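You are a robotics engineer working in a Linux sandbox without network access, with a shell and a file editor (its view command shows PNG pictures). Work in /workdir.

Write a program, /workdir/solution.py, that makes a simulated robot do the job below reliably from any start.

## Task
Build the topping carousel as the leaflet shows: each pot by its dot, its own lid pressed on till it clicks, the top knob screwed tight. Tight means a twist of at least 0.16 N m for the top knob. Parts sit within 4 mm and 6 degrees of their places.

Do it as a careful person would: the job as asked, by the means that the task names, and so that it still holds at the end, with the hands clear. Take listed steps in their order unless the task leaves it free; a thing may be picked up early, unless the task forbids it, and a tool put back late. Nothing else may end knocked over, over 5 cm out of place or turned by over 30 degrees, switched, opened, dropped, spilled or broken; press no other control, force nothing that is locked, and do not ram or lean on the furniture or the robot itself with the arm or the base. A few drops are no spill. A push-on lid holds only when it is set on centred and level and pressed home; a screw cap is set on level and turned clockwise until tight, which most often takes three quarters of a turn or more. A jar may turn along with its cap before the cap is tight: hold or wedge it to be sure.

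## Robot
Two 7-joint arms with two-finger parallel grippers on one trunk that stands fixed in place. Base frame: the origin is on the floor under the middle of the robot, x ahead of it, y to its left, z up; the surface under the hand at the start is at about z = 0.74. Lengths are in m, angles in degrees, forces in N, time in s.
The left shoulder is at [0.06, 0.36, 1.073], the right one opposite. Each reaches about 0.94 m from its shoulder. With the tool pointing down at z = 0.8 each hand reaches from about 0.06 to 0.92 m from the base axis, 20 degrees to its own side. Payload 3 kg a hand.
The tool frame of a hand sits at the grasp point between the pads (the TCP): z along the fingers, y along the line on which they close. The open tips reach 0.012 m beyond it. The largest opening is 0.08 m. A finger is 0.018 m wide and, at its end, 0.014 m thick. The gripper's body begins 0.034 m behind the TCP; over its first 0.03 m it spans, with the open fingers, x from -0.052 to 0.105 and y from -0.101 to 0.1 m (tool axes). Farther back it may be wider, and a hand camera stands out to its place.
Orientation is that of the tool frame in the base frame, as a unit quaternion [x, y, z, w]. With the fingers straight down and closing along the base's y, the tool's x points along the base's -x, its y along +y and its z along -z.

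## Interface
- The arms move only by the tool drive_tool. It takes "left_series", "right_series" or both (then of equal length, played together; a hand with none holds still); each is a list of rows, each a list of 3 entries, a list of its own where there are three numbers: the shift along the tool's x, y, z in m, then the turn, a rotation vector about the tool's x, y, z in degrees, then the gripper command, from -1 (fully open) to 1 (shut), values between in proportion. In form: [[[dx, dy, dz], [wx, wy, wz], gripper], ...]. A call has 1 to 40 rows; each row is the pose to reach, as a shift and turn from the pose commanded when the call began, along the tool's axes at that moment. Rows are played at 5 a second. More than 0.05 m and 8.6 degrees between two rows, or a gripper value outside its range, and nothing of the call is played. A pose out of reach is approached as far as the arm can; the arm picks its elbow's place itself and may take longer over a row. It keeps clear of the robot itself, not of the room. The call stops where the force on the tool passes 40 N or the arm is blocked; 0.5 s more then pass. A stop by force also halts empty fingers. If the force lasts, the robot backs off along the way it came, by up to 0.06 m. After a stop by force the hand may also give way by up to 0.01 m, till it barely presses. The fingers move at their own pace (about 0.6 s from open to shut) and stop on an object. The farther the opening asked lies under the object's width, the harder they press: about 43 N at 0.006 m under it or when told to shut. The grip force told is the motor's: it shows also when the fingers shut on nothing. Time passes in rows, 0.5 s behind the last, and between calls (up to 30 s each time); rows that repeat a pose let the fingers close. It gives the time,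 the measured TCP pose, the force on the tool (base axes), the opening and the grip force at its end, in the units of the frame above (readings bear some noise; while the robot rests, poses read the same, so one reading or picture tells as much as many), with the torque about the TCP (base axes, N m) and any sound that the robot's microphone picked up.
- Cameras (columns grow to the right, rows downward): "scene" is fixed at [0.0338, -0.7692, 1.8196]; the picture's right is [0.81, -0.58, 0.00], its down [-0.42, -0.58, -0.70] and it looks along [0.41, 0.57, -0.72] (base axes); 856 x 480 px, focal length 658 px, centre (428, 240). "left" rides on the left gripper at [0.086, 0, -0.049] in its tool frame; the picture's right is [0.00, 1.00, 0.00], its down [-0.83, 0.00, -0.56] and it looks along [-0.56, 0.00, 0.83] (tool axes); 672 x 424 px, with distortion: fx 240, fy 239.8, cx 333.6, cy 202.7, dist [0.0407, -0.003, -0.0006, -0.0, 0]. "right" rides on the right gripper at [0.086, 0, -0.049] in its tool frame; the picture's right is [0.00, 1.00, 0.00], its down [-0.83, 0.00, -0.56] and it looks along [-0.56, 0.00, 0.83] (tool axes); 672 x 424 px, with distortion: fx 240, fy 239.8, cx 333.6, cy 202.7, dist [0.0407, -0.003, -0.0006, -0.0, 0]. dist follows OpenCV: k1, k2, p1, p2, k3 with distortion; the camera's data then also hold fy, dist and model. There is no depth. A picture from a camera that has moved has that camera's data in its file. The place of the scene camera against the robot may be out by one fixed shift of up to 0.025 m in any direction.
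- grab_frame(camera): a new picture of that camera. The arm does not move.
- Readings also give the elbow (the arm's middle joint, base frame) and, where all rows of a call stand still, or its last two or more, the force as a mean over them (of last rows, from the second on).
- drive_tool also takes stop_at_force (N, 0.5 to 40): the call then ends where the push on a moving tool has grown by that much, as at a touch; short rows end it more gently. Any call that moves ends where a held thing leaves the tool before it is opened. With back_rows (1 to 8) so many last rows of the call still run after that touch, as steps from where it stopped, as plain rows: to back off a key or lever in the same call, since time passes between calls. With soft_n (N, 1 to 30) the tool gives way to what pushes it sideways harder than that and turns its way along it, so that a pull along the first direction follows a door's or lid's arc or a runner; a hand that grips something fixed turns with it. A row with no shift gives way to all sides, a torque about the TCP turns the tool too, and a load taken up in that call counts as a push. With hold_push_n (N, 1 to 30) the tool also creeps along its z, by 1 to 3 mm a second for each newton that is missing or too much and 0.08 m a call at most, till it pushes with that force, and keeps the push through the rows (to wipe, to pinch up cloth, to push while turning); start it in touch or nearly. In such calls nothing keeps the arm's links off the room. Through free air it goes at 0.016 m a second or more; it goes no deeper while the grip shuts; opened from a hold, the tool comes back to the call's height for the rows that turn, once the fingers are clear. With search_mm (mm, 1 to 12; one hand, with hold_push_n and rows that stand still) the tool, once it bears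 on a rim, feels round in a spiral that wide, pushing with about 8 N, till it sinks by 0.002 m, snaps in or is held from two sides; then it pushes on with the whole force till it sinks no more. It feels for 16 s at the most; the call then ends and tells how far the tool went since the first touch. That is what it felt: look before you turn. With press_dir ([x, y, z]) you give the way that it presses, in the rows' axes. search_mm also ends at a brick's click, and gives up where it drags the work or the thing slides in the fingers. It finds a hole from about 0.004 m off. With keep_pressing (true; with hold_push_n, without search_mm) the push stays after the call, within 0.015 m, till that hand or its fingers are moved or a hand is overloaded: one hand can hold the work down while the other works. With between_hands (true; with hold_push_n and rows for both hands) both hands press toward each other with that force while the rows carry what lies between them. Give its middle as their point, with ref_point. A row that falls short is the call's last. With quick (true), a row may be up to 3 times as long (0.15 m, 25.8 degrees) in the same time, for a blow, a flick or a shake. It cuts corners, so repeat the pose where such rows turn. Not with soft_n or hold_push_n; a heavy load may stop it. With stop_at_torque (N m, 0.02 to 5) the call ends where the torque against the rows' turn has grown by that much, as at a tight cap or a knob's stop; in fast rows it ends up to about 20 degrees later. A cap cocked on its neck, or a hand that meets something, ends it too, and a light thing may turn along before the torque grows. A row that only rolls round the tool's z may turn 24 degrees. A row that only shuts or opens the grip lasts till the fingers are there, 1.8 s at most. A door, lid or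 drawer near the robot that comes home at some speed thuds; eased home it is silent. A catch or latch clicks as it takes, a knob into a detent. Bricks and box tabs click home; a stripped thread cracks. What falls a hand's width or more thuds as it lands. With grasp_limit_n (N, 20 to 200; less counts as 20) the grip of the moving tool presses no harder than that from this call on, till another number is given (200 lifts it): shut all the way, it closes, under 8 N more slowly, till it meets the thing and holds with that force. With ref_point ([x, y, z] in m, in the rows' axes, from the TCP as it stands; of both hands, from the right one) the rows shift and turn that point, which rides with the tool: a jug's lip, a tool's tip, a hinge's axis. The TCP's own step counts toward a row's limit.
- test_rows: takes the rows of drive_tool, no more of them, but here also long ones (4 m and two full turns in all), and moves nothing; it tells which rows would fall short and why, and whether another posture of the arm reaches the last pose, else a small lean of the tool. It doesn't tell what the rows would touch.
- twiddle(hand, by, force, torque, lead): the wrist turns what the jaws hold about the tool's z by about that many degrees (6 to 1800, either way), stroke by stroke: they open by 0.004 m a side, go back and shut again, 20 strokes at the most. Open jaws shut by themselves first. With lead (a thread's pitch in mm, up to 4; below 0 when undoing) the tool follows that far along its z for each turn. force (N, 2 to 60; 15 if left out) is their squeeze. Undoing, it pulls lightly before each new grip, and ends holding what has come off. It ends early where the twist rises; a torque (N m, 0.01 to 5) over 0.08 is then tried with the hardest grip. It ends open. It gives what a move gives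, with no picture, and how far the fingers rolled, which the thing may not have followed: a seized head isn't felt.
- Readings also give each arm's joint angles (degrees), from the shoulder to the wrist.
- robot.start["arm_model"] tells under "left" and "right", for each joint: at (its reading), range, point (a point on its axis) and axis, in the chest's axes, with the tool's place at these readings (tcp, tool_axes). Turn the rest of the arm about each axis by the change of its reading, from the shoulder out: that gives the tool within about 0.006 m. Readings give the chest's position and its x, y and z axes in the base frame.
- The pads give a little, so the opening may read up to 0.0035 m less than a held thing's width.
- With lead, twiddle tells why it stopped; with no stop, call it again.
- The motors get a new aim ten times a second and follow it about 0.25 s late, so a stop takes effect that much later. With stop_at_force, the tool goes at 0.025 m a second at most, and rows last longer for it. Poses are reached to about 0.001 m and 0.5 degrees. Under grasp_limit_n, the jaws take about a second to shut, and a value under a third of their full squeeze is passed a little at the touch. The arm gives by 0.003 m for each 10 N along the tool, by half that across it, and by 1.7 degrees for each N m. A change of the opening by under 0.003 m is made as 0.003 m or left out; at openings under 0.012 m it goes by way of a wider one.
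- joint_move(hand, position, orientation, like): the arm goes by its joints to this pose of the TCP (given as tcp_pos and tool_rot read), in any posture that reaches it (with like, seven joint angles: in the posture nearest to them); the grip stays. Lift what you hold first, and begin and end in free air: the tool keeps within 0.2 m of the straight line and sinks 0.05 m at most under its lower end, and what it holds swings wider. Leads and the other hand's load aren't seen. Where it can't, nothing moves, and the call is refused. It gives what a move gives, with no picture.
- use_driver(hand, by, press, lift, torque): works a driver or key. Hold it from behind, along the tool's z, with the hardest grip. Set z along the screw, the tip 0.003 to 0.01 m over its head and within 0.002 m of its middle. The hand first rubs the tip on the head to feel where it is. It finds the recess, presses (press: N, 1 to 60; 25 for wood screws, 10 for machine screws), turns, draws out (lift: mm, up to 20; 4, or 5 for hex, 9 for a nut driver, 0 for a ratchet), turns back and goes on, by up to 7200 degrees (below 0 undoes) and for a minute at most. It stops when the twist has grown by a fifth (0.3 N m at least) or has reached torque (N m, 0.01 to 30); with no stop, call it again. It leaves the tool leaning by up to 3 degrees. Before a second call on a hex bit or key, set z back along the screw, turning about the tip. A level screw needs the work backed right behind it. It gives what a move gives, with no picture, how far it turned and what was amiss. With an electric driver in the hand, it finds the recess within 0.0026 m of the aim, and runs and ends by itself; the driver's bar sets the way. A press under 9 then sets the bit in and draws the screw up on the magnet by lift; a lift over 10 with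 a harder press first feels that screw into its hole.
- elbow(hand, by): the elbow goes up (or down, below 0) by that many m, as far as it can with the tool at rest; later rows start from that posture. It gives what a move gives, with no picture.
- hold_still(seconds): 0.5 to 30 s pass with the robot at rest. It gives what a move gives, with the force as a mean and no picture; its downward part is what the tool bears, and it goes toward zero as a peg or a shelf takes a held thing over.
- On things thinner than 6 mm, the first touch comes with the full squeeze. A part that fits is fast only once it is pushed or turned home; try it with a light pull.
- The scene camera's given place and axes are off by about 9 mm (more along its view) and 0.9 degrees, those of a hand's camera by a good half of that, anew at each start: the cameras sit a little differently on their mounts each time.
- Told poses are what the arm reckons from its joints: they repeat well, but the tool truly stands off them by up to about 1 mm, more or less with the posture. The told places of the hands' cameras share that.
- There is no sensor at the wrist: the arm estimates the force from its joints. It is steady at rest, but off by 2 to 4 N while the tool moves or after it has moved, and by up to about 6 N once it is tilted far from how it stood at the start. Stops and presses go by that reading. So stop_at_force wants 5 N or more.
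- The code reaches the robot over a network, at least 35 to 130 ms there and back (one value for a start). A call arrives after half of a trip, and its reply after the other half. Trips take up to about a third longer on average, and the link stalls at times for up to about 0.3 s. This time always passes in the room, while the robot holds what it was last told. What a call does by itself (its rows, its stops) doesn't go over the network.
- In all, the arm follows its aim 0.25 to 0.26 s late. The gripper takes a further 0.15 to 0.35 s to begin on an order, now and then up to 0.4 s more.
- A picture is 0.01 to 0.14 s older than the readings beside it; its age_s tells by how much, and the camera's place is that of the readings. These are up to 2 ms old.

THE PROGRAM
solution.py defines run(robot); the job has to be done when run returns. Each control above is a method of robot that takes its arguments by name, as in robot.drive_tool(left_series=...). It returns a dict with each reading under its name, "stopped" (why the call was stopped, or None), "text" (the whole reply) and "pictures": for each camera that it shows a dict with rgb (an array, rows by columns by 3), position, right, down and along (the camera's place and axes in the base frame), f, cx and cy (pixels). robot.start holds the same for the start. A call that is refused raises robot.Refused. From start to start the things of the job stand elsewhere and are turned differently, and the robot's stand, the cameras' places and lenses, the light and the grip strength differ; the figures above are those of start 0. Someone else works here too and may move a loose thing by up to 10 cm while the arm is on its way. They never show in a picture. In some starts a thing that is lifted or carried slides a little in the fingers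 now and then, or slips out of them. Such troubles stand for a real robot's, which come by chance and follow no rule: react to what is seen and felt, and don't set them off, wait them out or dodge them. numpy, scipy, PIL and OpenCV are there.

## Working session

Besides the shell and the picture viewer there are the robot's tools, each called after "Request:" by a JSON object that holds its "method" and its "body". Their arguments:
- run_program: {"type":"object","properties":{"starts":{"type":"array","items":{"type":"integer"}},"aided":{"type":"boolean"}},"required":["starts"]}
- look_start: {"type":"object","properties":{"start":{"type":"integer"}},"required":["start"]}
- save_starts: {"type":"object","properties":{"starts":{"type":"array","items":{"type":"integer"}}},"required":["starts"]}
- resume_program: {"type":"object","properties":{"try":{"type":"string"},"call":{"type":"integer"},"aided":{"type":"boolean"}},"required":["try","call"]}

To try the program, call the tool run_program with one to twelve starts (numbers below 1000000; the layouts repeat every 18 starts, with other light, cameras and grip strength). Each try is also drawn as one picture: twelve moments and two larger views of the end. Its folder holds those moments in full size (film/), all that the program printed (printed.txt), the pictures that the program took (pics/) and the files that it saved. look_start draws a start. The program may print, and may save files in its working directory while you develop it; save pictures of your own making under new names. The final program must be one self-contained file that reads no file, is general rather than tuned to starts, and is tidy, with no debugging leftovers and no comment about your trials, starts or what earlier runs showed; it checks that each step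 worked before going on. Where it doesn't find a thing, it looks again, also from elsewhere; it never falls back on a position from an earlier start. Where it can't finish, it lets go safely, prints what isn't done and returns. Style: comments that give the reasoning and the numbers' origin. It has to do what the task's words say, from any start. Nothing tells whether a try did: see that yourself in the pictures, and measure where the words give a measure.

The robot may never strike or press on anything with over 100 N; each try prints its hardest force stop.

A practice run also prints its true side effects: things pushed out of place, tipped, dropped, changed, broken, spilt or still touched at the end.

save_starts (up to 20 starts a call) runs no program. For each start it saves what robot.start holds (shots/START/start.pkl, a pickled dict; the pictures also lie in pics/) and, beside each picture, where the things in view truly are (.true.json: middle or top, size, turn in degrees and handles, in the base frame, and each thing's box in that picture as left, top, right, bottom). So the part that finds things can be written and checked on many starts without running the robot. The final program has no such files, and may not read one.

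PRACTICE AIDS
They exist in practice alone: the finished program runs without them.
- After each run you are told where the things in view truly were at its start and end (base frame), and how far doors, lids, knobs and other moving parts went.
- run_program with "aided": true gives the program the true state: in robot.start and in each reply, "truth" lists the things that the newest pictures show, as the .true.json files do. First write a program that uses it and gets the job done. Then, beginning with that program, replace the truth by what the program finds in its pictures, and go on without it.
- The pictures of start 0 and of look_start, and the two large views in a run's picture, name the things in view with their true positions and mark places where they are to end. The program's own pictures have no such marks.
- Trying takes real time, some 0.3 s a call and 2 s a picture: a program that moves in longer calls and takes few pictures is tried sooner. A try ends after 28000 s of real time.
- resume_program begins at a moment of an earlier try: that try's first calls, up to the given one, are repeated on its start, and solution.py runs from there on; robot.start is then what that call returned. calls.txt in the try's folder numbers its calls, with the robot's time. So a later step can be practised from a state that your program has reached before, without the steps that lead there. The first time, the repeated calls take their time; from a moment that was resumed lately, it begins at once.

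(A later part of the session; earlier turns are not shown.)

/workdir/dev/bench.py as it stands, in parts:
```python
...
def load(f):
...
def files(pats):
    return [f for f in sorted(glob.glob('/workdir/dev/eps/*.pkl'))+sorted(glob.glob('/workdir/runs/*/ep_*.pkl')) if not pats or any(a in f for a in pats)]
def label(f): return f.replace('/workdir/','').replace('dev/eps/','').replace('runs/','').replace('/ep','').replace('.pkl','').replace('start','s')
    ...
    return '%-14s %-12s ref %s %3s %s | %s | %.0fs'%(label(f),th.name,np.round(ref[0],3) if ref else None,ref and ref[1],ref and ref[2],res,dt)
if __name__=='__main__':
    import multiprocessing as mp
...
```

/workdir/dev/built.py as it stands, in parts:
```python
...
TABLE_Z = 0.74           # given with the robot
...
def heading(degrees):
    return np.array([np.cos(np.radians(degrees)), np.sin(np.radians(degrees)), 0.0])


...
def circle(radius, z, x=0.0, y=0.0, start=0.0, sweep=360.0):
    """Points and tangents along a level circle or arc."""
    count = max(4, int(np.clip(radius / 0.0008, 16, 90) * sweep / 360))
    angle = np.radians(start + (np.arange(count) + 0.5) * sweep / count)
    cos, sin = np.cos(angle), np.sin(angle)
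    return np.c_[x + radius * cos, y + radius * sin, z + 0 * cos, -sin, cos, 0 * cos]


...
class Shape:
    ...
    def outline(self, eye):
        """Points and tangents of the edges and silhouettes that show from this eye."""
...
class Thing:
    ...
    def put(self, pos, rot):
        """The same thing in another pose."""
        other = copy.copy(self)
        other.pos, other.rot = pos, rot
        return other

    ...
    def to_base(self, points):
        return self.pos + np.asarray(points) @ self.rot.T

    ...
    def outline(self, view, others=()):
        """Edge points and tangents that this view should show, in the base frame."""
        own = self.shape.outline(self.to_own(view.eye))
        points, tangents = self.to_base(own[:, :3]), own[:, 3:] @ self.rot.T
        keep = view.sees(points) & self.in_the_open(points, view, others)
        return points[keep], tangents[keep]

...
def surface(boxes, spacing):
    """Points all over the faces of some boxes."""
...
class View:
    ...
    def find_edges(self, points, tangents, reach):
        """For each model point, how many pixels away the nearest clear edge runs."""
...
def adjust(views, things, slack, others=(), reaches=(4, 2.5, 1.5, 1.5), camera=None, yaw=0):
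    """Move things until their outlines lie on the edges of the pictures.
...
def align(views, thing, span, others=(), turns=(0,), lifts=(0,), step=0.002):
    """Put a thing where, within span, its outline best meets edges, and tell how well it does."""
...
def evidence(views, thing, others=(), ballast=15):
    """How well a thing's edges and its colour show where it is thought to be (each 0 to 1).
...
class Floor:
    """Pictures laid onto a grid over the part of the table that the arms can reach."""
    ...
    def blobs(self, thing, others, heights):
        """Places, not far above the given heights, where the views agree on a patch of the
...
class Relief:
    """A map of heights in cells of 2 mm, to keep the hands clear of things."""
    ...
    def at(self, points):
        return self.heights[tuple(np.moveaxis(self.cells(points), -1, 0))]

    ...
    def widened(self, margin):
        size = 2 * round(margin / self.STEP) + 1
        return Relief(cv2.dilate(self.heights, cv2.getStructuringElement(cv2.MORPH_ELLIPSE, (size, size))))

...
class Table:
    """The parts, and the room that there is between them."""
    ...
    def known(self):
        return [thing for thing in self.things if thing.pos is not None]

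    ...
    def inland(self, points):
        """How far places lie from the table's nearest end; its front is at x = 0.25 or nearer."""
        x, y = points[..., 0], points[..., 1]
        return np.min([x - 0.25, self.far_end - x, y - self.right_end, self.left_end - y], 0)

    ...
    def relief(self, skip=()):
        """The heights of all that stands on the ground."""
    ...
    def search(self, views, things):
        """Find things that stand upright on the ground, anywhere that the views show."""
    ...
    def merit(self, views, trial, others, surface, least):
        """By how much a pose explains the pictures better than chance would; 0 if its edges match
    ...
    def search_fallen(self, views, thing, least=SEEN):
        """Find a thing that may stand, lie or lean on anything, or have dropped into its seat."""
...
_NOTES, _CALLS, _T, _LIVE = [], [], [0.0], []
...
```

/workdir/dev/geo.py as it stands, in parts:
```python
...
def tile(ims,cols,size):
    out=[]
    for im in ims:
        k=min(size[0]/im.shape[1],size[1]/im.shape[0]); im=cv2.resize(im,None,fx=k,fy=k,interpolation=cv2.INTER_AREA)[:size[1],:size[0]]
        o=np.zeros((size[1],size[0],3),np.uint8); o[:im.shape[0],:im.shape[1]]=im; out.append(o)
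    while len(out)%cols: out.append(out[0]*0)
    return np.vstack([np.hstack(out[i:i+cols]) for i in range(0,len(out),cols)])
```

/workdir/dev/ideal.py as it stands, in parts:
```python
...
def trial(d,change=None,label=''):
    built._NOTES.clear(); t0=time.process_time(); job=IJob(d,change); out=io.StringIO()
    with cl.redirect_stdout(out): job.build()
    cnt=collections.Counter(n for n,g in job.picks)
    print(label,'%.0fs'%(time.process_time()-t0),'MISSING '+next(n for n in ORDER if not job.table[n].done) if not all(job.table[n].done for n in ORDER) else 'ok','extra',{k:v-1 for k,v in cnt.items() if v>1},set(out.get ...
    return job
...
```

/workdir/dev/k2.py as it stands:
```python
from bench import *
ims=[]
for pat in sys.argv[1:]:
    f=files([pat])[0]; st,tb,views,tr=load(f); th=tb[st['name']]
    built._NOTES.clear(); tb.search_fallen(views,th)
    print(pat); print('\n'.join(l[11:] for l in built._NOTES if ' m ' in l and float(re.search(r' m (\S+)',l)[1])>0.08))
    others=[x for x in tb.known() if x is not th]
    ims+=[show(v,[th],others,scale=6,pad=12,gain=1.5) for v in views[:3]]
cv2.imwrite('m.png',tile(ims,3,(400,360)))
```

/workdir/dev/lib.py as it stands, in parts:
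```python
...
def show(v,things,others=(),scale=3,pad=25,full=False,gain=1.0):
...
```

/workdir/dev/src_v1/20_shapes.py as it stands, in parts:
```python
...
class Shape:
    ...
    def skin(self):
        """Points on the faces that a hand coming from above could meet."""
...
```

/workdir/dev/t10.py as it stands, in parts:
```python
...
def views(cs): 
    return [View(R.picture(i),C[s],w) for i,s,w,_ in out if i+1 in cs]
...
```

```bash
cd /workdir/dev; OMP_NUM_THREADS=1 python3 k2.py 024_start12_416 030_start37/ep_483 030_start38/ep_429 2>&1 | tail -50
```

```text
024_start12_416
  trial knob [0.6683 0.3569 0.7581] tilt 0 e 0.71 c 0.90 m 0.271 True
  trial knob [0.6683 0.3572 0.7527] tilt 179 e 0.76 c 0.89 m 0.224 True
  trial knob [0.6683 0.357  0.7528] tilt 180 e 0.76 c 0.89 m 0.221 True
  trial knob [0.6681 0.3569 0.7529] tilt 179 e 0.75 c 0.90 m 0.218 True
  trial knob [0.6702 0.3562 0.7527] tilt 173 e 0.75 c 0.88 m 0.213 True
  trial knob [0.6683 0.357  0.7528] tilt 180 e 0.76 c 0.89 m 0.289 True
  trial knob [0.6697 0.3566 0.7528] tilt 175 e 0.75 c 0.90 m 0.218 True
  trial knob [0.6686 0.3572 0.7528] tilt 178 e 0.76 c 0.91 m 0.222 True
  trial knob [0.6683 0.357  0.7528] tilt 180 e 0.76 c 0.89 m 0.288 True
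fallen knob [0.6683 0.357  0.767 ] [ 0.  0. -1.] tilt 180 m 0.289
030_start37/ep_483
  trial knob [0.6584 0.64   0.7581] tilt 0 e 0.66 c 0.85 m 0.224 True
  trial knob [0.6633 0.6393 0.7555] tilt 158 e 0.66 c 0.79 m 0.145 True
  trial knob [0.6585 0.6382 0.7544] tilt 172 e 0.72 c 0.75 m 0.195 True
  trial knob [0.6647 0.6391 0.7536] tilt 157 e 0.61 c 0.75 m 0.117 True
  trial knob [0.6624 0.644  0.7589] tilt 154 e 0.62 c 0.88 m 0.132 True
  trial knob [0.6588 0.6397 0.753 ] tilt 178 e 0.73 c 0.80 m 0.204 True
  trial knob [0.6591 0.64   0.7523] tilt 178 e 0.72 c 0.81 m 0.196 True
  trial knob [0.6584 0.64   0.7529] tilt 180 e 0.72 c 0.80 m 0.257 True
  trial knob [0.6583 0.64   0.7529] tilt 180 e 0.72 c 0.80 m 0.257 True
fallen knob [0.6584 0.64   0.7671] [-0.  0. -1.] tilt 180 m 0.257
030_start38/ep_429
  trial knob [0.7378 0.4515 0.7581] tilt 0 e 0.67 c 0.87 m 0.234 True
  trial knob [0.7378 0.4515 0.7528] tilt 180 e 0.76 c 0.86 m 0.219 True
  trial knob [0.7378 0.4515 0.7528] tilt 180 e 0.75 c 0.85 m 0.217 True
  trial knob [0.7408 0.4501 0.7524] tilt 168 e 0.71 c 0.81 m 0.189 True
  trial knob [0.7377 0.4514 0.7528] tilt 179 e 0.75 c 0.85 m 0.219 True
  trial knob [0.7378 0.4515 0.7528] tilt 180 e 0.75 c 0.85 m 0.281 True
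  trial knob [0.7378 0.4515 0.7527] tilt 180 e 0.75 c 0.85 m 0.215 True
  trial knob [0.7409 0.4501 0.7524] tilt 168 e 0.72 c 0.81 m 0.189 True
  trial knob [0.7378 0.4515 0.7528] tilt 180 e 0.75 c 0.85 m 0.281 True
fallen knob [0.7378 0.4515 0.767 ] [-0. -0. -1.] tilt 180 m 0.281
```

View /workdir/dev/m.png

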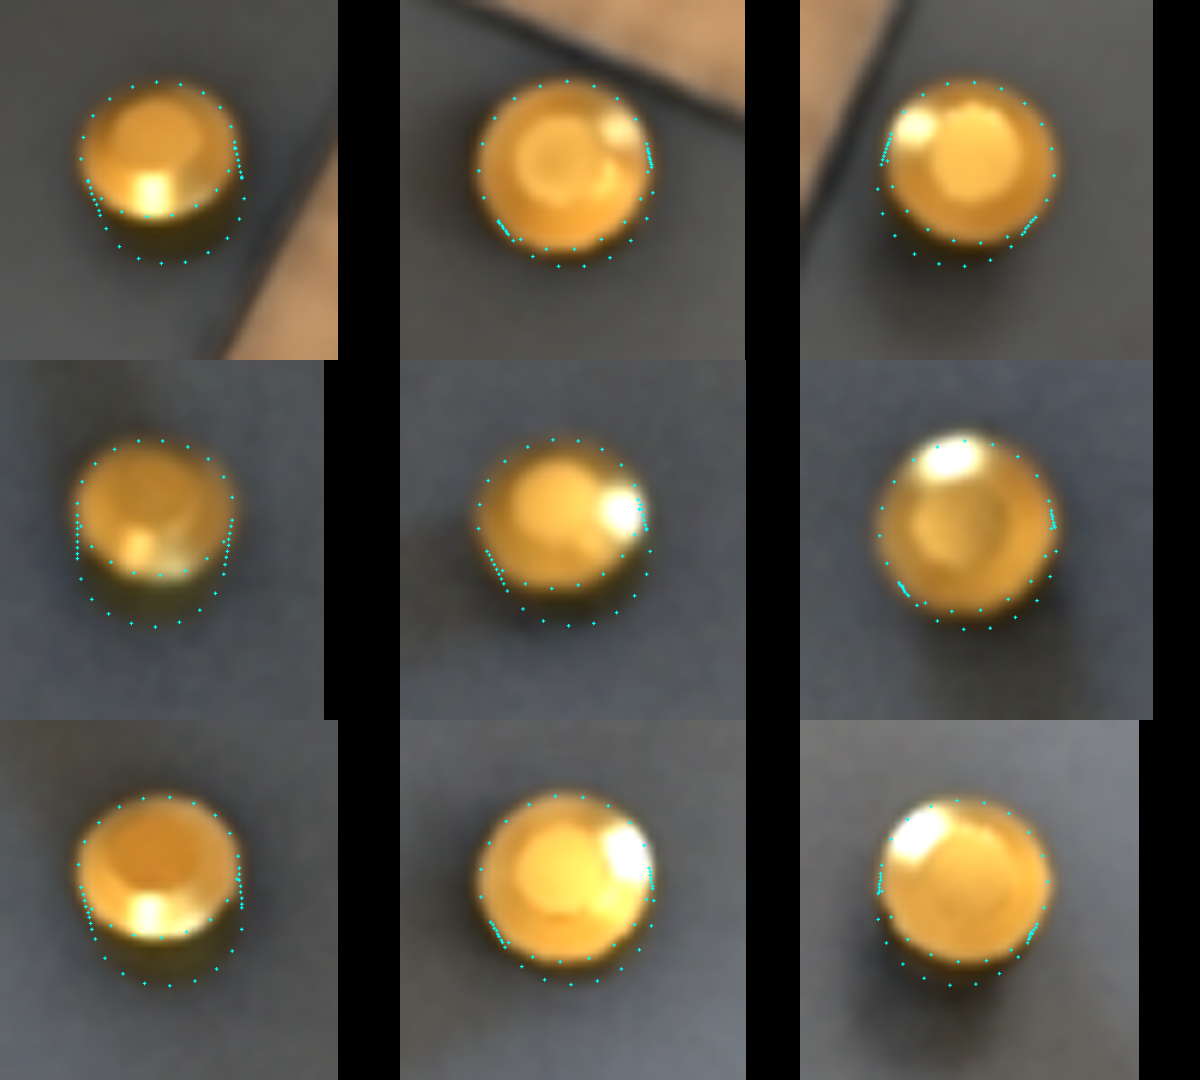

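```bash
cd /workdir/dev; cat > /tmp/e1.py <<'EOF'
import sys; sys.path.insert(0,'/workdir/dev'); from sub import sub
sub(2, """[circle(0.0157, 0), circle(0.0157, 0.023), circle(0.0087, 0.0284)],""", """[circle(0.0157, 0), circle(0.004, 0), circle(0.0157, 0.023), circle(0.0087, 0.0284)],""")
sub(5, """        borne = (skin[:, 2] - surface.at(skin)).min() < 0.006 and trial.bottom > TABLE_Z - 0.004
""", """        borne = ((skin[:, 2] - surface.at(skin)).min() < 0.006
                 and (skin[:, 2] - self.ground.at(skin)).min() > -0.004)
""")
EOF
python3 /tmp/e1.py; OMP_NUM_THREADS=1 python3 k2.py 024_start12_416 030_start37/ep_483 030_start38/ep_429 030_start37/ep_155 030_start37/ep_177 2>&1 | tail -50
```

```text
  trial knob [0.6683 0.3569 0.7581] tilt 0 e 0.71 c 0.90 m 0.271 True
  trial knob [0.6683 0.357  0.7581] tilt 1 e 0.71 c 0.90 m 0.209 True
  trial knob [0.6683 0.357  0.7581] tilt 1 e 0.71 c 0.90 m 0.209 True
  trial knob [0.6683 0.3571 0.7581] tilt 2 e 0.71 c 0.90 m 0.212 True
  trial knob [0.6683 0.3571 0.7581] tilt 1 e 0.71 c 0.90 m 0.210 True
  trial knob [0.6683 0.357  0.7581] tilt 1 e 0.71 c 0.90 m 0.210 True
  trial knob [0.6684 0.3571 0.7581] tilt 2 e 0.71 c 0.90 m 0.213 True
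  trial knob [0.6683 0.3569 0.7581] tilt 0 e 0.71 c 0.90 m 0.271 True
  trial knob [0.6683 0.3569 0.7581] tilt 0 e 0.71 c 0.90 m 0.271 True
fallen knob [0.6683 0.3569 0.7439] [0. 0. 1.] tilt 0 m 0.271
030_start37/ep_483
  trial knob [0.6584 0.64   0.7581] tilt 0 e 0.66 c 0.85 m 0.224 True
  trial knob [0.6585 0.6401 0.7579] tilt 2 e 0.65 c 0.86 m 0.171 True
  trial knob [0.6615 0.6401 0.7624] tilt 24 e 0.56 c 0.87 m 0.111 True
  trial knob [0.6584 0.64   0.7581] tilt 1 e 0.66 c 0.85 m 0.171 True
  trial knob [0.6584 0.6401 0.758 ] tilt 1 e 0.65 c 0.86 m 0.170 True
  trial knob [0.6585 0.6401 0.7578] tilt 2 e 0.65 c 0.86 m 0.171 True
  trial knob [0.6614 0.6432 0.7617] tilt 25 e 0.50 c 0.90 m 0.082 True
  trial knob [0.6584 0.64   0.7581] tilt 0 e 0.66 c 0.85 m 0.224 True
  trial knob [0.6584 0.64   0.7581] tilt 0 e 0.66 c 0.85 m 0.224 True
fallen knob [0.6584 0.64   0.7439] [ 0. -0.  1.] tilt 0 m 0.224
030_start38/ep_429
  trial knob [0.7378 0.4515 0.7581] tilt 0 e 0.67 c 0.87 m 0.234 True
  trial knob [0.7378 0.4515 0.7581] tilt 0 e 0.67 c 0.87 m 0.179 True
  trial knob [0.7378 0.4515 0.7581] tilt 0 e 0.67 c 0.87 m 0.180 True
  trial knob [0.7378 0.4515 0.7581] tilt 0 e 0.67 c 0.87 m 0.181 True
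  trial knob [0.7379 0.4516 0.7581] tilt 1 e 0.66 c 0.87 m 0.177 True
  trial knob [0.7379 0.4516 0.7581] tilt 1 e 0.66 c 0.87 m 0.178 True
  trial knob [0.7378 0.4515 0.7581] tilt 0 e 0.67 c 0.87 m 0.180 True
  trial knob [0.7378 0.4515 0.7581] tilt 0 e 0.67 c 0.87 m 0.234 True
  trial knob [0.7378 0.4515 0.7581] tilt 0 e 0.67 c 0.87 m 0.234 True
fallen knob [0.7378 0.4515 0.7439] [ 0. -0.  1.] tilt 0 m 0.234
030_start37/ep_155
  trial red pot [0.6639 0.1582 0.7616] tilt 0 e 0.50 c 0.80 m 0.119 True
  trial red pot [0.6661 0.1565 0.7605] tilt 170 e 0.50 c 0.78 m 0.081 False
  trial red pot [0.6676 0.1552 0.7559] tilt 16 e 0.51 c 0.81 m 0.097 False
  trial red pot [0.6664 0.1551 0.7564] tilt 15 e 0.51 c 0.83 m 0.100 False
  trial red pot [0.6652 0.1565 0.7628] tilt 19 e 0.49 c 0.83 m 0.086 False
  trial red pot [0.6658 0.1561 0.7597] tilt 22 e 0.50 c 0.83 m 0.091 False
  trial red pot [0.6665 0.1563 0.7591] tilt 169 e 0.50 c 0.77 m 0.081 False
  trial red pot [0.6679 0.1551 0.756 ] tilt 15 e 0.50 c 0.82 m 0.094 False
fallen red pot [0.6639 0.1582 0.7401] [ 0. -0.  1.] tilt 0 m 0.119
030_start37/ep_177
  trial red pot [0.6642 0.1584 0.7605] tilt 0 e 0.50 c 0.86 m 0.123 True
  trial red pot [0.6669 0.1617 0.7675] tilt 163 e 0.50 c 0.88 m 0.082 True
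  trial red pot [0.662  0.1548 0.756 ] tilt 12 e 0.50 c 0.81 m 0.092 False
  trial red pot [0.6642 0.1582 0.7567] tilt 0 e 0.50 c 0.87 m 0.119 False
  trial red pot [0.6684 0.1585 0.7575] tilt 14 e 0.50 c 0.87 m 0.091 False
  trial red pot [0.6675 0.155  0.7564] tilt 17 e 0.50 c 0.83 m 0.095 False
fallen red pot [0.6642 0.1584 0.739 ] [0. 0. 1.] tilt 0 m 0.123
```

View /workdir/dev/m.png

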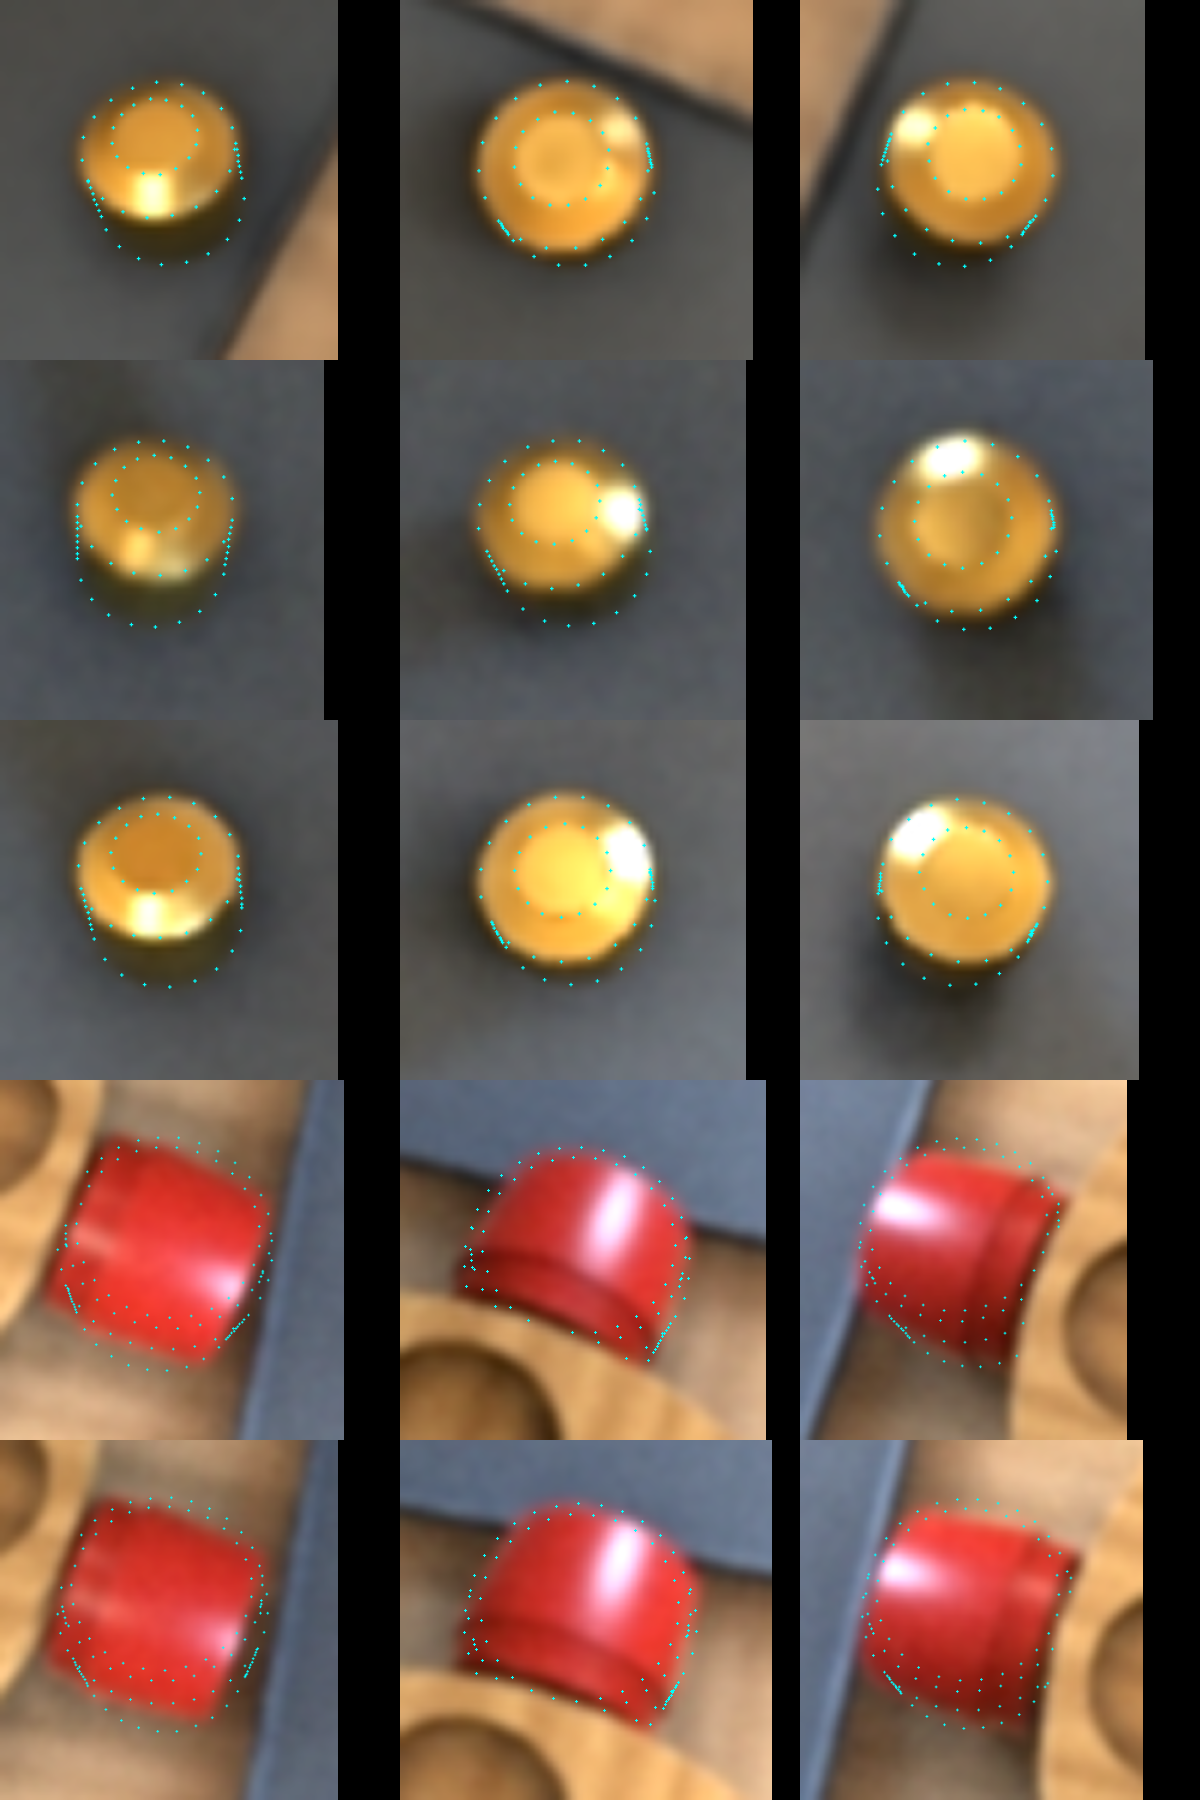

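```bash
cd /workdir/dev; cat > k3.py <<'EOF'
from bench import *
ims=[]
for pat in sys.argv[1:]:
    f=files([pat])[0]; st,tb,views,tr=load(f); th=tb[st['name']]
    others=[x for x in tb.known() if x is not th]
    c=np.array(tr['centre']); res=[]
    surface = Relief(np.maximum(tb.relief([th]).heights, tb.ground.heights)); support=surface.widened(0.006)
    fl=Floor(views); heights = np.where(tb.inland(fl.points) > 0, surface.at(fl.points), np.inf)
    print(pat,c,[b for b in fl.blobs(th,others,heights)])
    for az in range(0,360,15):
        R=Rotation.from_rotvec(90*heading(az),degrees=True).as_matrix()
        t=th.put(c-R[:,2]*th.shape.height/2,R)
        s=align(views,t,0.012,others,lifts=np.arange(-0.012, 0.013, 0.004), step=0.003)
        adjust(views,[t],(0.01,0.01,0.01,15,15,15),others,(5,4,3,2,1.5,1.5))
        built._NOTES.clear(); m=tb.merit(views,t,others,support,0.25); res.append((float(re.search(r' m (\S+)',built._NOTES[-1])[1]),az,round(s,2),built._NOTES[-1][11:],t))
    res.sort(key=lambda r:-r[0])
    for r in res[:4]: print(r[:4])
    ims+=[show(v,[res[0][4]],others,scale=6,pad=12,gain=1.5) for v in views[:3]]
cv2.imwrite('m.png',tile(ims,3,(400,360)))
EOF
OMP_NUM_THREADS=1 python3 k3.py 030_start37/ep_155 030_start37/ep_177 030_start37/ep_190 2>&1 | tail -50
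```

```text
030_start37/ep_155 [0.666 0.16  0.765] [array([0.676, 0.158, 0.772]), array([0.648, 0.17 , 0.782]), array([0.676, 0.25 , 0.792]), array([0.652, 0.138, 0.752]), array([0.672, 0.19 , 0.822]), array([0.68 , 0.126, 0.752])]
(0.087, 165, np.float64(0.42), '  trial red pot [0.6649 0.1588 0.7623] tilt 90 e 0.50 c 0.75 m 0.087 True')
(0.08, 180, np.float64(0.38), '  trial red pot [0.6649 0.1591 0.7623] tilt 89 e 0.49 c 0.73 m 0.080 True')
(0.026, 0, np.float64(0.29), '  trial red pot [0.6658 0.1626 0.7657] tilt 95 e 0.36 c 0.77 m 0.026 True')
(0.023, 345, np.float64(0.35), '  trial red pot [0.664  0.1592 0.7661] tilt 89 e 0.34 c 0.80 m 0.023 True')
030_start37/ep_177 [0.666 0.16  0.765] [array([0.676, 0.162, 0.772]), array([0.648, 0.15 , 0.752]), array([0.652, 0.182, 0.782]), array([0.676, 0.25 , 0.792]), array([0.68 , 0.13 , 0.752]), array([0.9  , 0.374, 0.792])]
(0.104, 180, np.float64(0.39), '  trial red pot [0.6651 0.1599 0.7625] tilt 86 e 0.52 c 0.81 m 0.104 True')
(0.097, 165, np.float64(0.39), '  trial red pot [0.6653 0.16   0.7631] tilt 82 e 0.51 c 0.81 m 0.097 True')
(0.061, 345, np.float64(0.32), '  trial red pot [0.6657 0.1599 0.7613] tilt 96 e 0.44 c 0.81 m 0.061 False')
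(0.032, 0, np.float64(0.33), '  trial red pot [0.6659 0.161  0.7654] tilt 92 e 0.37 c 0.80 m 0.032 True')
030_start37/ep_190 [0.666 0.16  0.765] [array([0.676, 0.162, 0.772]), array([0.648, 0.15 , 0.752]), array([0.652, 0.182, 0.782]), array([0.676, 0.25 , 0.792]), array([0.68 , 0.13 , 0.752]), array([0.888, 0.37 , 0.802])]
(0.099, 180, np.float64(0.38), '  trial red pot [0.6653 0.1599 0.7634] tilt 83 e 0.52 c 0.81 m 0.099 True')
(0.098, 165, np.float64(0.38), '  trial red pot [0.6655 0.1601 0.7637] tilt 82 e 0.52 c 0.81 m 0.098 True')
(0.059, 345, np.float64(0.31), '  trial red pot [0.6658 0.1598 0.7614] tilt 95 e 0.44 c 0.82 m 0.059 False')
(0.058, 0, np.float64(0.33), '  trial red pot [0.6659 0.1598 0.7618] tilt 95 e 0.44 c 0.82 m 0.058 False')
```

```bash
cd /workdir/dev; cat > k4.py <<'EOF'
from bench import *
def snug(views,t,others,s):
    a=n=0
    for v in views:
        p,tg=t.outline(v,others)
        if len(p)>=8:
            off,_,w=v.find_edges(p,tg,2.5); a+=(w*np.exp(-(off/s)**2)).sum(); n+=len(p)
    return a/(n+15)
for pat in sys.argv[1:]:
    f=files([pat])[0]; st,tb,views,tr=load(f); th=tb[st['name']]
    others=[x for x in tb.known() if x is not th]
    c=np.array(tr['centre']); res=[]
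    surface = Relief(np.maximum(tb.relief([th]).heights, tb.ground.heights)); support=surface.widened(0.006)
    for R in [Rotation.from_rotvec(90*heading(az),degrees=True).as_matrix() for az in (165,180,345,0)]+[np.eye(3),np.diag([1,-1,-1.])]:
        t=th.put(c-R[:,2]*th.shape.height/2,R)
        s=align(views,t,0.012,others,lifts=np.arange(-0.012, 0.013, 0.004), step=0.003)
        l=0 if t.plumb else 15
        adjust(views,[t],(0.01,0.01,0.01,l,l,15),others,(5,4,3,2,1.5,1.5))
        built._NOTES.clear(); m=tb.merit(views,t,others,support,0.25); print(built._NOTES[-1][11:],'align %.2f'%s,'snug',[round(float(snug(views,t,others,s)),2) for s in (0.4,0.7,1)])
EOF
OMP_NUM_THREADS=1 python3 k4.py 030_start37/ep_155 030_start37/ep_177 030_start37/ep_190 030_start37/ep_220 030_start36/ep_106 2>&1 | tail -50
```

```text
  trial red pot [0.6649 0.1588 0.7623] tilt 90 e 0.50 c 0.75 m 0.087 True align 0.42 snug [0.3, 0.44, 0.54]
  trial red pot [0.6649 0.1591 0.7623] tilt 89 e 0.49 c 0.73 m 0.080 True align 0.38 snug [0.3, 0.44, 0.55]
  trial red pot [0.664  0.1592 0.7661] tilt 89 e 0.34 c 0.80 m 0.023 True align 0.35 snug [0.22, 0.33, 0.42]
  trial red pot [0.6658 0.1626 0.7657] tilt 95 e 0.36 c 0.77 m 0.026 True align 0.29 snug [0.27, 0.39, 0.48]
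  trial red pot [0.6639 0.1605 0.7624] tilt 0 e 0.44 c 0.83 m 0.079 True align 0.49 snug [0.2, 0.31, 0.4]
  trial red pot [0.6626 0.1609 0.7665] tilt 180 e 0.37 c 0.83 m 0.038 True align 0.45 snug [0.17, 0.28, 0.37]
  trial red pot [0.6653 0.16   0.7631] tilt 82 e 0.51 c 0.81 m 0.097 True align 0.39 snug [0.34, 0.52, 0.63]
  trial red pot [0.6651 0.1599 0.7625] tilt 86 e 0.52 c 0.81 m 0.104 True align 0.39 snug [0.29, 0.44, 0.55]
  trial red pot [0.6657 0.1599 0.7613] tilt 96 e 0.44 c 0.81 m 0.061 False align 0.32 snug [0.36, 0.48, 0.57]
  trial red pot [0.6659 0.161  0.7654] tilt 92 e 0.37 c 0.80 m 0.032 True align 0.33 snug [0.26, 0.39, 0.49]
  trial red pot [0.6645 0.1595 0.7568] tilt 0 e 0.46 c 0.87 m 0.094 False align 0.49 snug [0.16, 0.27, 0.36]
  trial red pot [0.6625 0.1611 0.7705] tilt 180 e 0.44 c 0.84 m 0.074 True align 0.45 snug [0.19, 0.29, 0.38]
  trial red pot [0.6655 0.1601 0.7637] tilt 82 e 0.52 c 0.81 m 0.098 True align 0.38 snug [0.39, 0.53, 0.62]
  trial red pot [0.6653 0.1599 0.7634] tilt 83 e 0.52 c 0.81 m 0.099 True align 0.38 snug [0.38, 0.54, 0.64]
  trial red pot [0.6658 0.1598 0.7614] tilt 95 e 0.44 c 0.82 m 0.059 False align 0.31 snug [0.35, 0.47, 0.56]
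  trial red pot [0.6659 0.1598 0.7618] tilt 95 e 0.44 c 0.82 m 0.058 False align 0.33 snug [0.35, 0.47, 0.55]
  trial red pot [0.6634 0.1594 0.7613] tilt 0 e 0.48 c 0.87 m 0.105 True align 0.48 snug [0.18, 0.28, 0.37]
  trial red pot [0.6638 0.1604 0.7676] tilt 180 e 0.43 c 0.85 m 0.065 True align 0.44 snug [0.16, 0.25, 0.32]
  trial red pot [0.4458 0.2224 0.7589] tilt 92 e 0.08 c 0.74 m -0.010 False align 0.08 snug [0.17, 0.26, 0.34]
  trial red pot [0.4451 0.2201 0.7687] tilt 89 e 0.23 c 0.77 m -0.003 True align 0.13 snug [0.16, 0.25, 0.33]
  trial red pot [0.4464 0.2265 0.7619] tilt 90 e 0.17 c 0.82 m -0.010 True align 0.15 snug [0.14, 0.22, 0.29]
  trial red pot [0.4452 0.2194 0.7584] tilt 92 e 0.20 c 0.82 m -0.007 False align 0.19 snug [0.17, 0.25, 0.33]
  trial red pot [0.4466 0.218  0.7603] tilt 0 e 0.49 c 0.88 m 0.120 True align 0.48 snug [0.16, 0.27, 0.37]
  trial red pot [0.4463 0.2178 0.7631] tilt 180 e 0.55 c 0.88 m 0.151 True align 0.55 snug [0.26, 0.38, 0.48]
  trial yellow pot [0.4408 0.0014 0.7572] tilt 88 e 0.29 c 0.90 m 0.008 False align 0.28 snug [0.19, 0.29, 0.37]
  trial yellow pot [0.4423 0.0038 0.7622] tilt 88 e 0.25 c 0.88 m 0.001 True align 0.24 snug [0.17, 0.28, 0.36]
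  trial yellow pot [0.4417 0.0043 0.7596] tilt 94 e 0.37 c 0.93 m 0.033 False align 0.35 snug [0.19, 0.29, 0.38]
  trial yellow pot [0.442  0.0037 0.7616] tilt 92 e 0.34 c 0.93 m 0.023 False align 0.30 snug [0.18, 0.27, 0.36]
  trial yellow pot [0.4408 0.0023 0.7572] tilt 0 e 0.66 c 0.95 m 0.274 False align 0.65 snug [0.25, 0.37, 0.47]
  trial yellow pot [0.4423 0.0023 0.76  ] tilt 180 e 0.74 c 0.93 m 0.330 True align 0.76 snug [0.3, 0.47, 0.59]
```

```bash
cd /workdir/dev; cat > /tmp/e2.py <<'EOF'
import sys; sys.path.insert(0,'/workdir/dev'); from sub import sub
sub(5, """            for trial in [poses[index] for index in np.argsort(scores)[-8:]]:
""", """            # Round outlines fit a blob best at first, so each kind of rest gets its turn.
            ranked = [poses[index] for index in np.argsort(scores)[::-1]]
            lying = [pose for pose in ranked[5:] if abs(pose.tilt - 90) < 20]
            for trial in ranked[:5] + lying[:4] + [pose for pose in ranked[5:] if pose.plumb][:2]:
""")
EOF
python3 /tmp/e2.py; cat > k5.py <<'EOF'
from bench import *
def snug(views,t,others):
    a=np.zeros(3); n=0
    for v in views:
        p,tg=t.outline(v,others)
        if len(p)>=8:
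            off,_,w=v.find_edges(p,tg,2.5); a+=[(w*np.exp(-(off/s)**2)).sum() for s in (0.5,0.7,1)]; n+=len(p)
    return a,n
def one(f):
    st,tb,views,tr=load(f); th=tb[st['name']]; p,r=st['old']; o=th.put(p,r) if p is not None else None
    ref=(np.array(tr['centre']),tr['tilt'],'T') if tr else (o.to_base([0,0,o.shape.height/2]),round(o.tilt),'o') if o else None
    rows=[]; orig=Table.merit
    def merit(s,views,trial,others,surface,least):
        m=orig(s,views,trial,others,surface,least)
        if m>0:
            e,c=evidence(views,trial,others); a,n=snug(views,trial,others)
            rows.append(dict(m=m,e=e,c=c,h=evidence(views,trial,others,ballast=40*len(views))[0],a=a,n=n,nv=len(views),plumb=trial.plumb,tilt=trial.tilt,centre=trial.to_base([0,0,trial.shape.height/2])))
        return m*0.01
    Table.merit=merit
    try: tb.search_fallen(views,th)
    finally: Table.merit=orig
    return label(f),th.name,ref,rows
if __name__=='__main__':
    import multiprocessing as mp
    with mp.Pool(2) as P: pickle.dump(P.map(one,files(sys.argv[1:]),chunksize=2),open('/tmp/trials.pkl','wb'))
EOF
time OMP_NUM_THREADS=1 timeout 570 python3 k5.py 2>&1 | tail
```

```text
real	9m30.033s
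user	0m0.375s
sys	0m0.055s
```

```bash
cd /workdir/dev; pkill -f k5.py; sed -i 's/return m\*0.01/return m*(0.01 if len(rows)<14 and th.kind in ("pot","knob") else 1)/' k5.py; (OMP_NUM_THREADS=1 nohup python3 k5.py > /tmp/k5.txt 2>&1 &); sleep 500; cat /tmp/k5.txt; ls -la /tmp/trials.pkl
```

```text
ls: cannot access '/tmp/trials.pkl': No such file or directory
```

```bash
sleep 200; cat /tmp/k5.txt; ls -la /tmp/trials.pkl; ps aux | grep k5 | head
```

```text
-rw-r--r-- 1 agent agent 233186 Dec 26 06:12 /tmp/trials.pkl
agent    10397  0.0  0.0   4320  2628 ?        S    06:16   0:00 grep k5
```

```bash
cd /workdir/dev; cat > k6.py <<'EOF'
import pickle,numpy as np
D=pickle.load(open('/tmp/trials.pkl','rb'))
def ramp(x,a,b): return np.clip((x-a)/(b-a),0,1)
def ok(name,ref,r):
    if np.linalg.norm(r['centre']-ref[0])>0.008: return False
    d=abs(r['tilt']-ref[1])
    if any(k in name for k in ('lid','ring','spacer')): d=min(d,abs(180-r['tilt']-ref[1]))
    return d<16
F={'old':lambda r:r['m'],
   'snug7':lambda r:(r['a'][1]/(r['n']+15)-0.2)*r['a'][1]/(r['n']+40*r['nv'])*ramp(r['c'],.1,.4),
   'snug7p':lambda r:(r['a'][1]/(r['n']+15)-0.2)*r['a'][1]/(r['n']+40*r['nv'])*ramp(r['c'],.1,.4)*(1.15 if r['plumb'] else 1),
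   'mix':lambda r:(r['a'][1]/(r['n']+15)-0.2)*r['h']*ramp(r['c'],.1,.4)*(1.15 if r['plumb'] else 1),
   'mix2':lambda r:(r['a'][1]/(r['n']+15)-0.2)*r['h']*ramp(r['c'],.1,.4)*(1.3 if r['plumb'] else 1),
   'mix3':lambda r:(r['a'][2]/(r['n']+15)-0.25)*r['h']*ramp(r['c'],.1,.4)*(1.15 if r['plumb'] else 1)}
print(' '*40,*['%-16s'%k for k in F])
for lab,name,ref,rows in D:
    if not ref or not rows: continue
    out=[];ratio=[]
    for k,f in F.items():
        t=max([f(r) for r in rows if ok(name,ref,r)],default=0); fa=max([f(r) for r in rows if not ok(name,ref,r)],default=0)
        out.append('%.3f/%.3f %s  '%(t,fa,'X' if fa>=t else ' ')); ratio.append(fa/(t+1e-9))
    if max(ratio)>0.5: print('%-14s %-14s %4d %s    '%(lab,name,ref[1],ref[2]),*out)
print('min true / max far false')
for k,f in F.items():
    T=sorted(max([f(r) for r in rows if ok(name,ref,r)],default=0) for lab,name,ref,rows in D if ref)
    Fa=sorted((max([f(r) for r in rows if np.linalg.norm(r['centre']-ref[0])>0.03],default=0),lab) for lab,name,ref,rows in D if ref)
    print(k,np.round([t for t in T if t>0][:14],3),[(round(float(a),3),b) for a,b in Fa[-5:]])
EOF
python3 k6.py
```

```text
                                         old              snug7            snug7p           mix              mix2             mix3            
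024_s10_417    knob              1 o     0.080/0.011     0.095/0.058     0.109/0.058     0.098/0.042     0.111/0.042     0.102/0.049    
024_s10_449    knob              1 o     0.185/0.078     0.196/0.108     0.215/0.124     0.203/0.108     0.229/0.122     0.219/0.117    
024_s10_473    knob              0 o     0.074/0.019     0.099/0.054     0.114/0.054     0.098/0.044     0.111/0.044     0.101/0.054    
024_s12_484    knob              2 o     0.061/0.032     0.067/0.017     0.078/0.017     0.072/0.020     0.082/0.020     0.074/0.020    
024_s14_314    spacer           90 T     0.088/0.048     0.117/0.049     0.117/0.049     0.109/0.048     0.109/0.048     0.121/0.054    
024_s15_070    ring              0 T     0.000/0.118 X   0.000/0.014 X   0.000/0.016 X   0.000/0.031 X   0.000/0.035 X   0.000/0.048 X  
024_s15_088    ring              0 T     0.000/0.050 X   0.000/0.038 X   0.000/0.038 X   0.000/0.042 X   0.000/0.042 X   0.000/0.046 X  
024_s15_129    ring              0 T     0.000/0.012 X   0.000/0.020 X   0.000/0.020 X   0.000/0.018 X   0.000/0.018 X   0.000/0.018 X  
024_s15_213    orange pot        0 T     0.483/0.209     0.139/0.087     0.160/0.087     0.247/0.127     0.279/0.127     0.271/0.141    
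024_s15_560    knob            167 o     0.000/0.055 X   0.000/0.044 X   0.000/0.050 X   0.000/0.049 X   0.000/0.055 X   0.000/0.050 X  
024_s15_572    knob              1 o     0.157/0.095     0.144/0.076     0.154/0.087     0.156/0.093     0.177/0.105     0.180/0.107    
024_s15_608    green bottle      3 T     0.158/0.059     0.076/0.048     0.087/0.055     0.109/0.059     0.123/0.067     0.131/0.069    
024_s15_626    red bottle       90 T     0.159/0.050     0.224/0.133     0.224/0.133     0.204/0.103     0.204/0.103     0.227/0.111    
027_s19_199    yellow lid      179 o     0.316/0.011     0.039/0.036     0.045/0.042     0.093/0.031     0.105/0.035     0.108/0.032    
028_s24_405    tier              3 T     0.197/0.077     0.091/0.064     0.105/0.073     0.134/0.077     0.152/0.088     0.149/0.086    
028_s26_322    white pot         0 T     0.231/0.234 X   0.101/0.069     0.114/0.080     0.150/0.120     0.170/0.135     0.160/0.145    
029_s29_315    knob              1 o     0.186/0.088     0.133/0.078     0.148/0.089     0.163/0.091     0.184/0.103     0.190/0.106    
029_s32_135    white pot         0 T     0.307/0.308 X   0.120/0.088     0.132/0.101     0.183/0.156     0.207/0.176     0.202/0.191    
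030_s35_102    ring              0 T     0.208/0.121     0.178/0.088     0.178/0.088     0.195/0.105     0.195/0.105     0.209/0.121    
030_s36_106    yellow pot      180 T     0.332/0.279     0.119/0.063     0.119/0.063     0.168/0.106     0.183/0.119     0.206/0.136    
030_s36_134    purple pot        0 T     0.356/0.020     0.017/0.031 X   0.019/0.031 X   0.045/0.031     0.051/0.031     0.062/0.041    
030_s36_154    purple pot        0 T     0.394/0.284     0.106/0.080     0.112/0.080     0.182/0.130     0.206/0.144     0.230/0.164    
030_s36_234    green pot        46 T     0.209/0.145     0.052/0.050     0.052/0.058 X   0.091/0.073     0.091/0.082     0.115/0.088    
030_s36_254    green pot        14 T     0.356/0.226     0.071/0.078 X   0.074/0.078 X   0.134/0.106     0.152/0.106     0.166/0.126    
030_s36_304    red pot           0 T     0.296/0.214     0.115/0.094     0.132/0.094     0.181/0.136     0.204/0.136     0.207/0.160    
030_s37_137    white pot         0 T     0.264/0.199     0.096/0.078     0.111/0.085     0.155/0.118     0.175/0.134     0.174/0.144    
030_s37_155    red pot          84 T     0.094/0.119 X   0.089/0.051     0.089/0.051     0.094/0.055     0.094/0.055     0.112/0.063    
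030_s37_166    red pot          84 T     0.101/0.115 X   0.117/0.044     0.117/0.044     0.116/0.044     0.116/0.044     0.136/0.056    
030_s37_177    red pot          84 T     0.104/0.123 X   0.120/0.029     0.120/0.029     0.118/0.039     0.118/0.039     0.140/0.053    
030_s37_190    red pot          84 T     0.103/0.114 X   0.128/0.041     0.128/0.041     0.125/0.040     0.125/0.040     0.146/0.055    
030_s37_220    red pot          84 T     0.172/0.150     0.119/0.048     0.119/0.056     0.144/0.080     0.144/0.091     0.172/0.100    
030_s37_242    red pot           0 T     0.391/0.198     0.097/0.059     0.112/0.059     0.181/0.093     0.205/0.101     0.214/0.113    
min true / max far false
old [0.061 0.074 0.08  0.088 0.094 0.101 0.103 0.104 0.107 0.115 0.143 0.148
 0.157 0.158] [(0.07, '024_s10_168'), (0.07, '024_s15_288'), (0.075, '024_s15_423'), (0.076, '024_s14_164'), (0.118, '024_s15_070')]
snug7 [0.017 0.039 0.052 0.067 0.067 0.071 0.076 0.089 0.091 0.094 0.095 0.096
 0.097 0.097] [(0.049, '024_s14_314'), (0.053, '030_s36_304'), (0.054, '024_s10_473'), (0.058, '024_s10_417'), (0.069, '030_s38_429')]
snug7p [0.019 0.045 0.052 0.067 0.074 0.078 0.087 0.089 0.097 0.105 0.108 0.109
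 0.111 0.112] [(0.053, '030_s36_304'), (0.054, '024_s10_473'), (0.055, '024_s15_608'), (0.058, '024_s10_417'), (0.069, '030_s38_429')]
mix [0.045 0.072 0.077 0.091 0.093 0.094 0.098 0.098 0.104 0.109 0.109 0.116
 0.118 0.125] [(0.048, '030_s38_429'), (0.048, '024_s14_314'), (0.049, '024_s15_560'), (0.053, '024_s10_168'), (0.059, '024_s15_608')]
mix2 [0.051 0.082 0.083 0.091 0.094 0.105 0.109 0.111 0.111 0.113 0.116 0.118
 0.123 0.125] [(0.048, '030_s38_429'), (0.048, '024_s14_314'), (0.055, '024_s15_560'), (0.059, '024_s10_168'), (0.067, '024_s15_608')]
mix3 [0.062 0.074 0.081 0.101 0.102 0.108 0.11  0.112 0.115 0.121 0.131 0.136
 0.14  0.146] [(0.054, '024_s14_314'), (0.055, '024_s15_288'), (0.056, '024_s15_423'), (0.065, '024_s10_168'), (0.069, '024_s15_608')]
```

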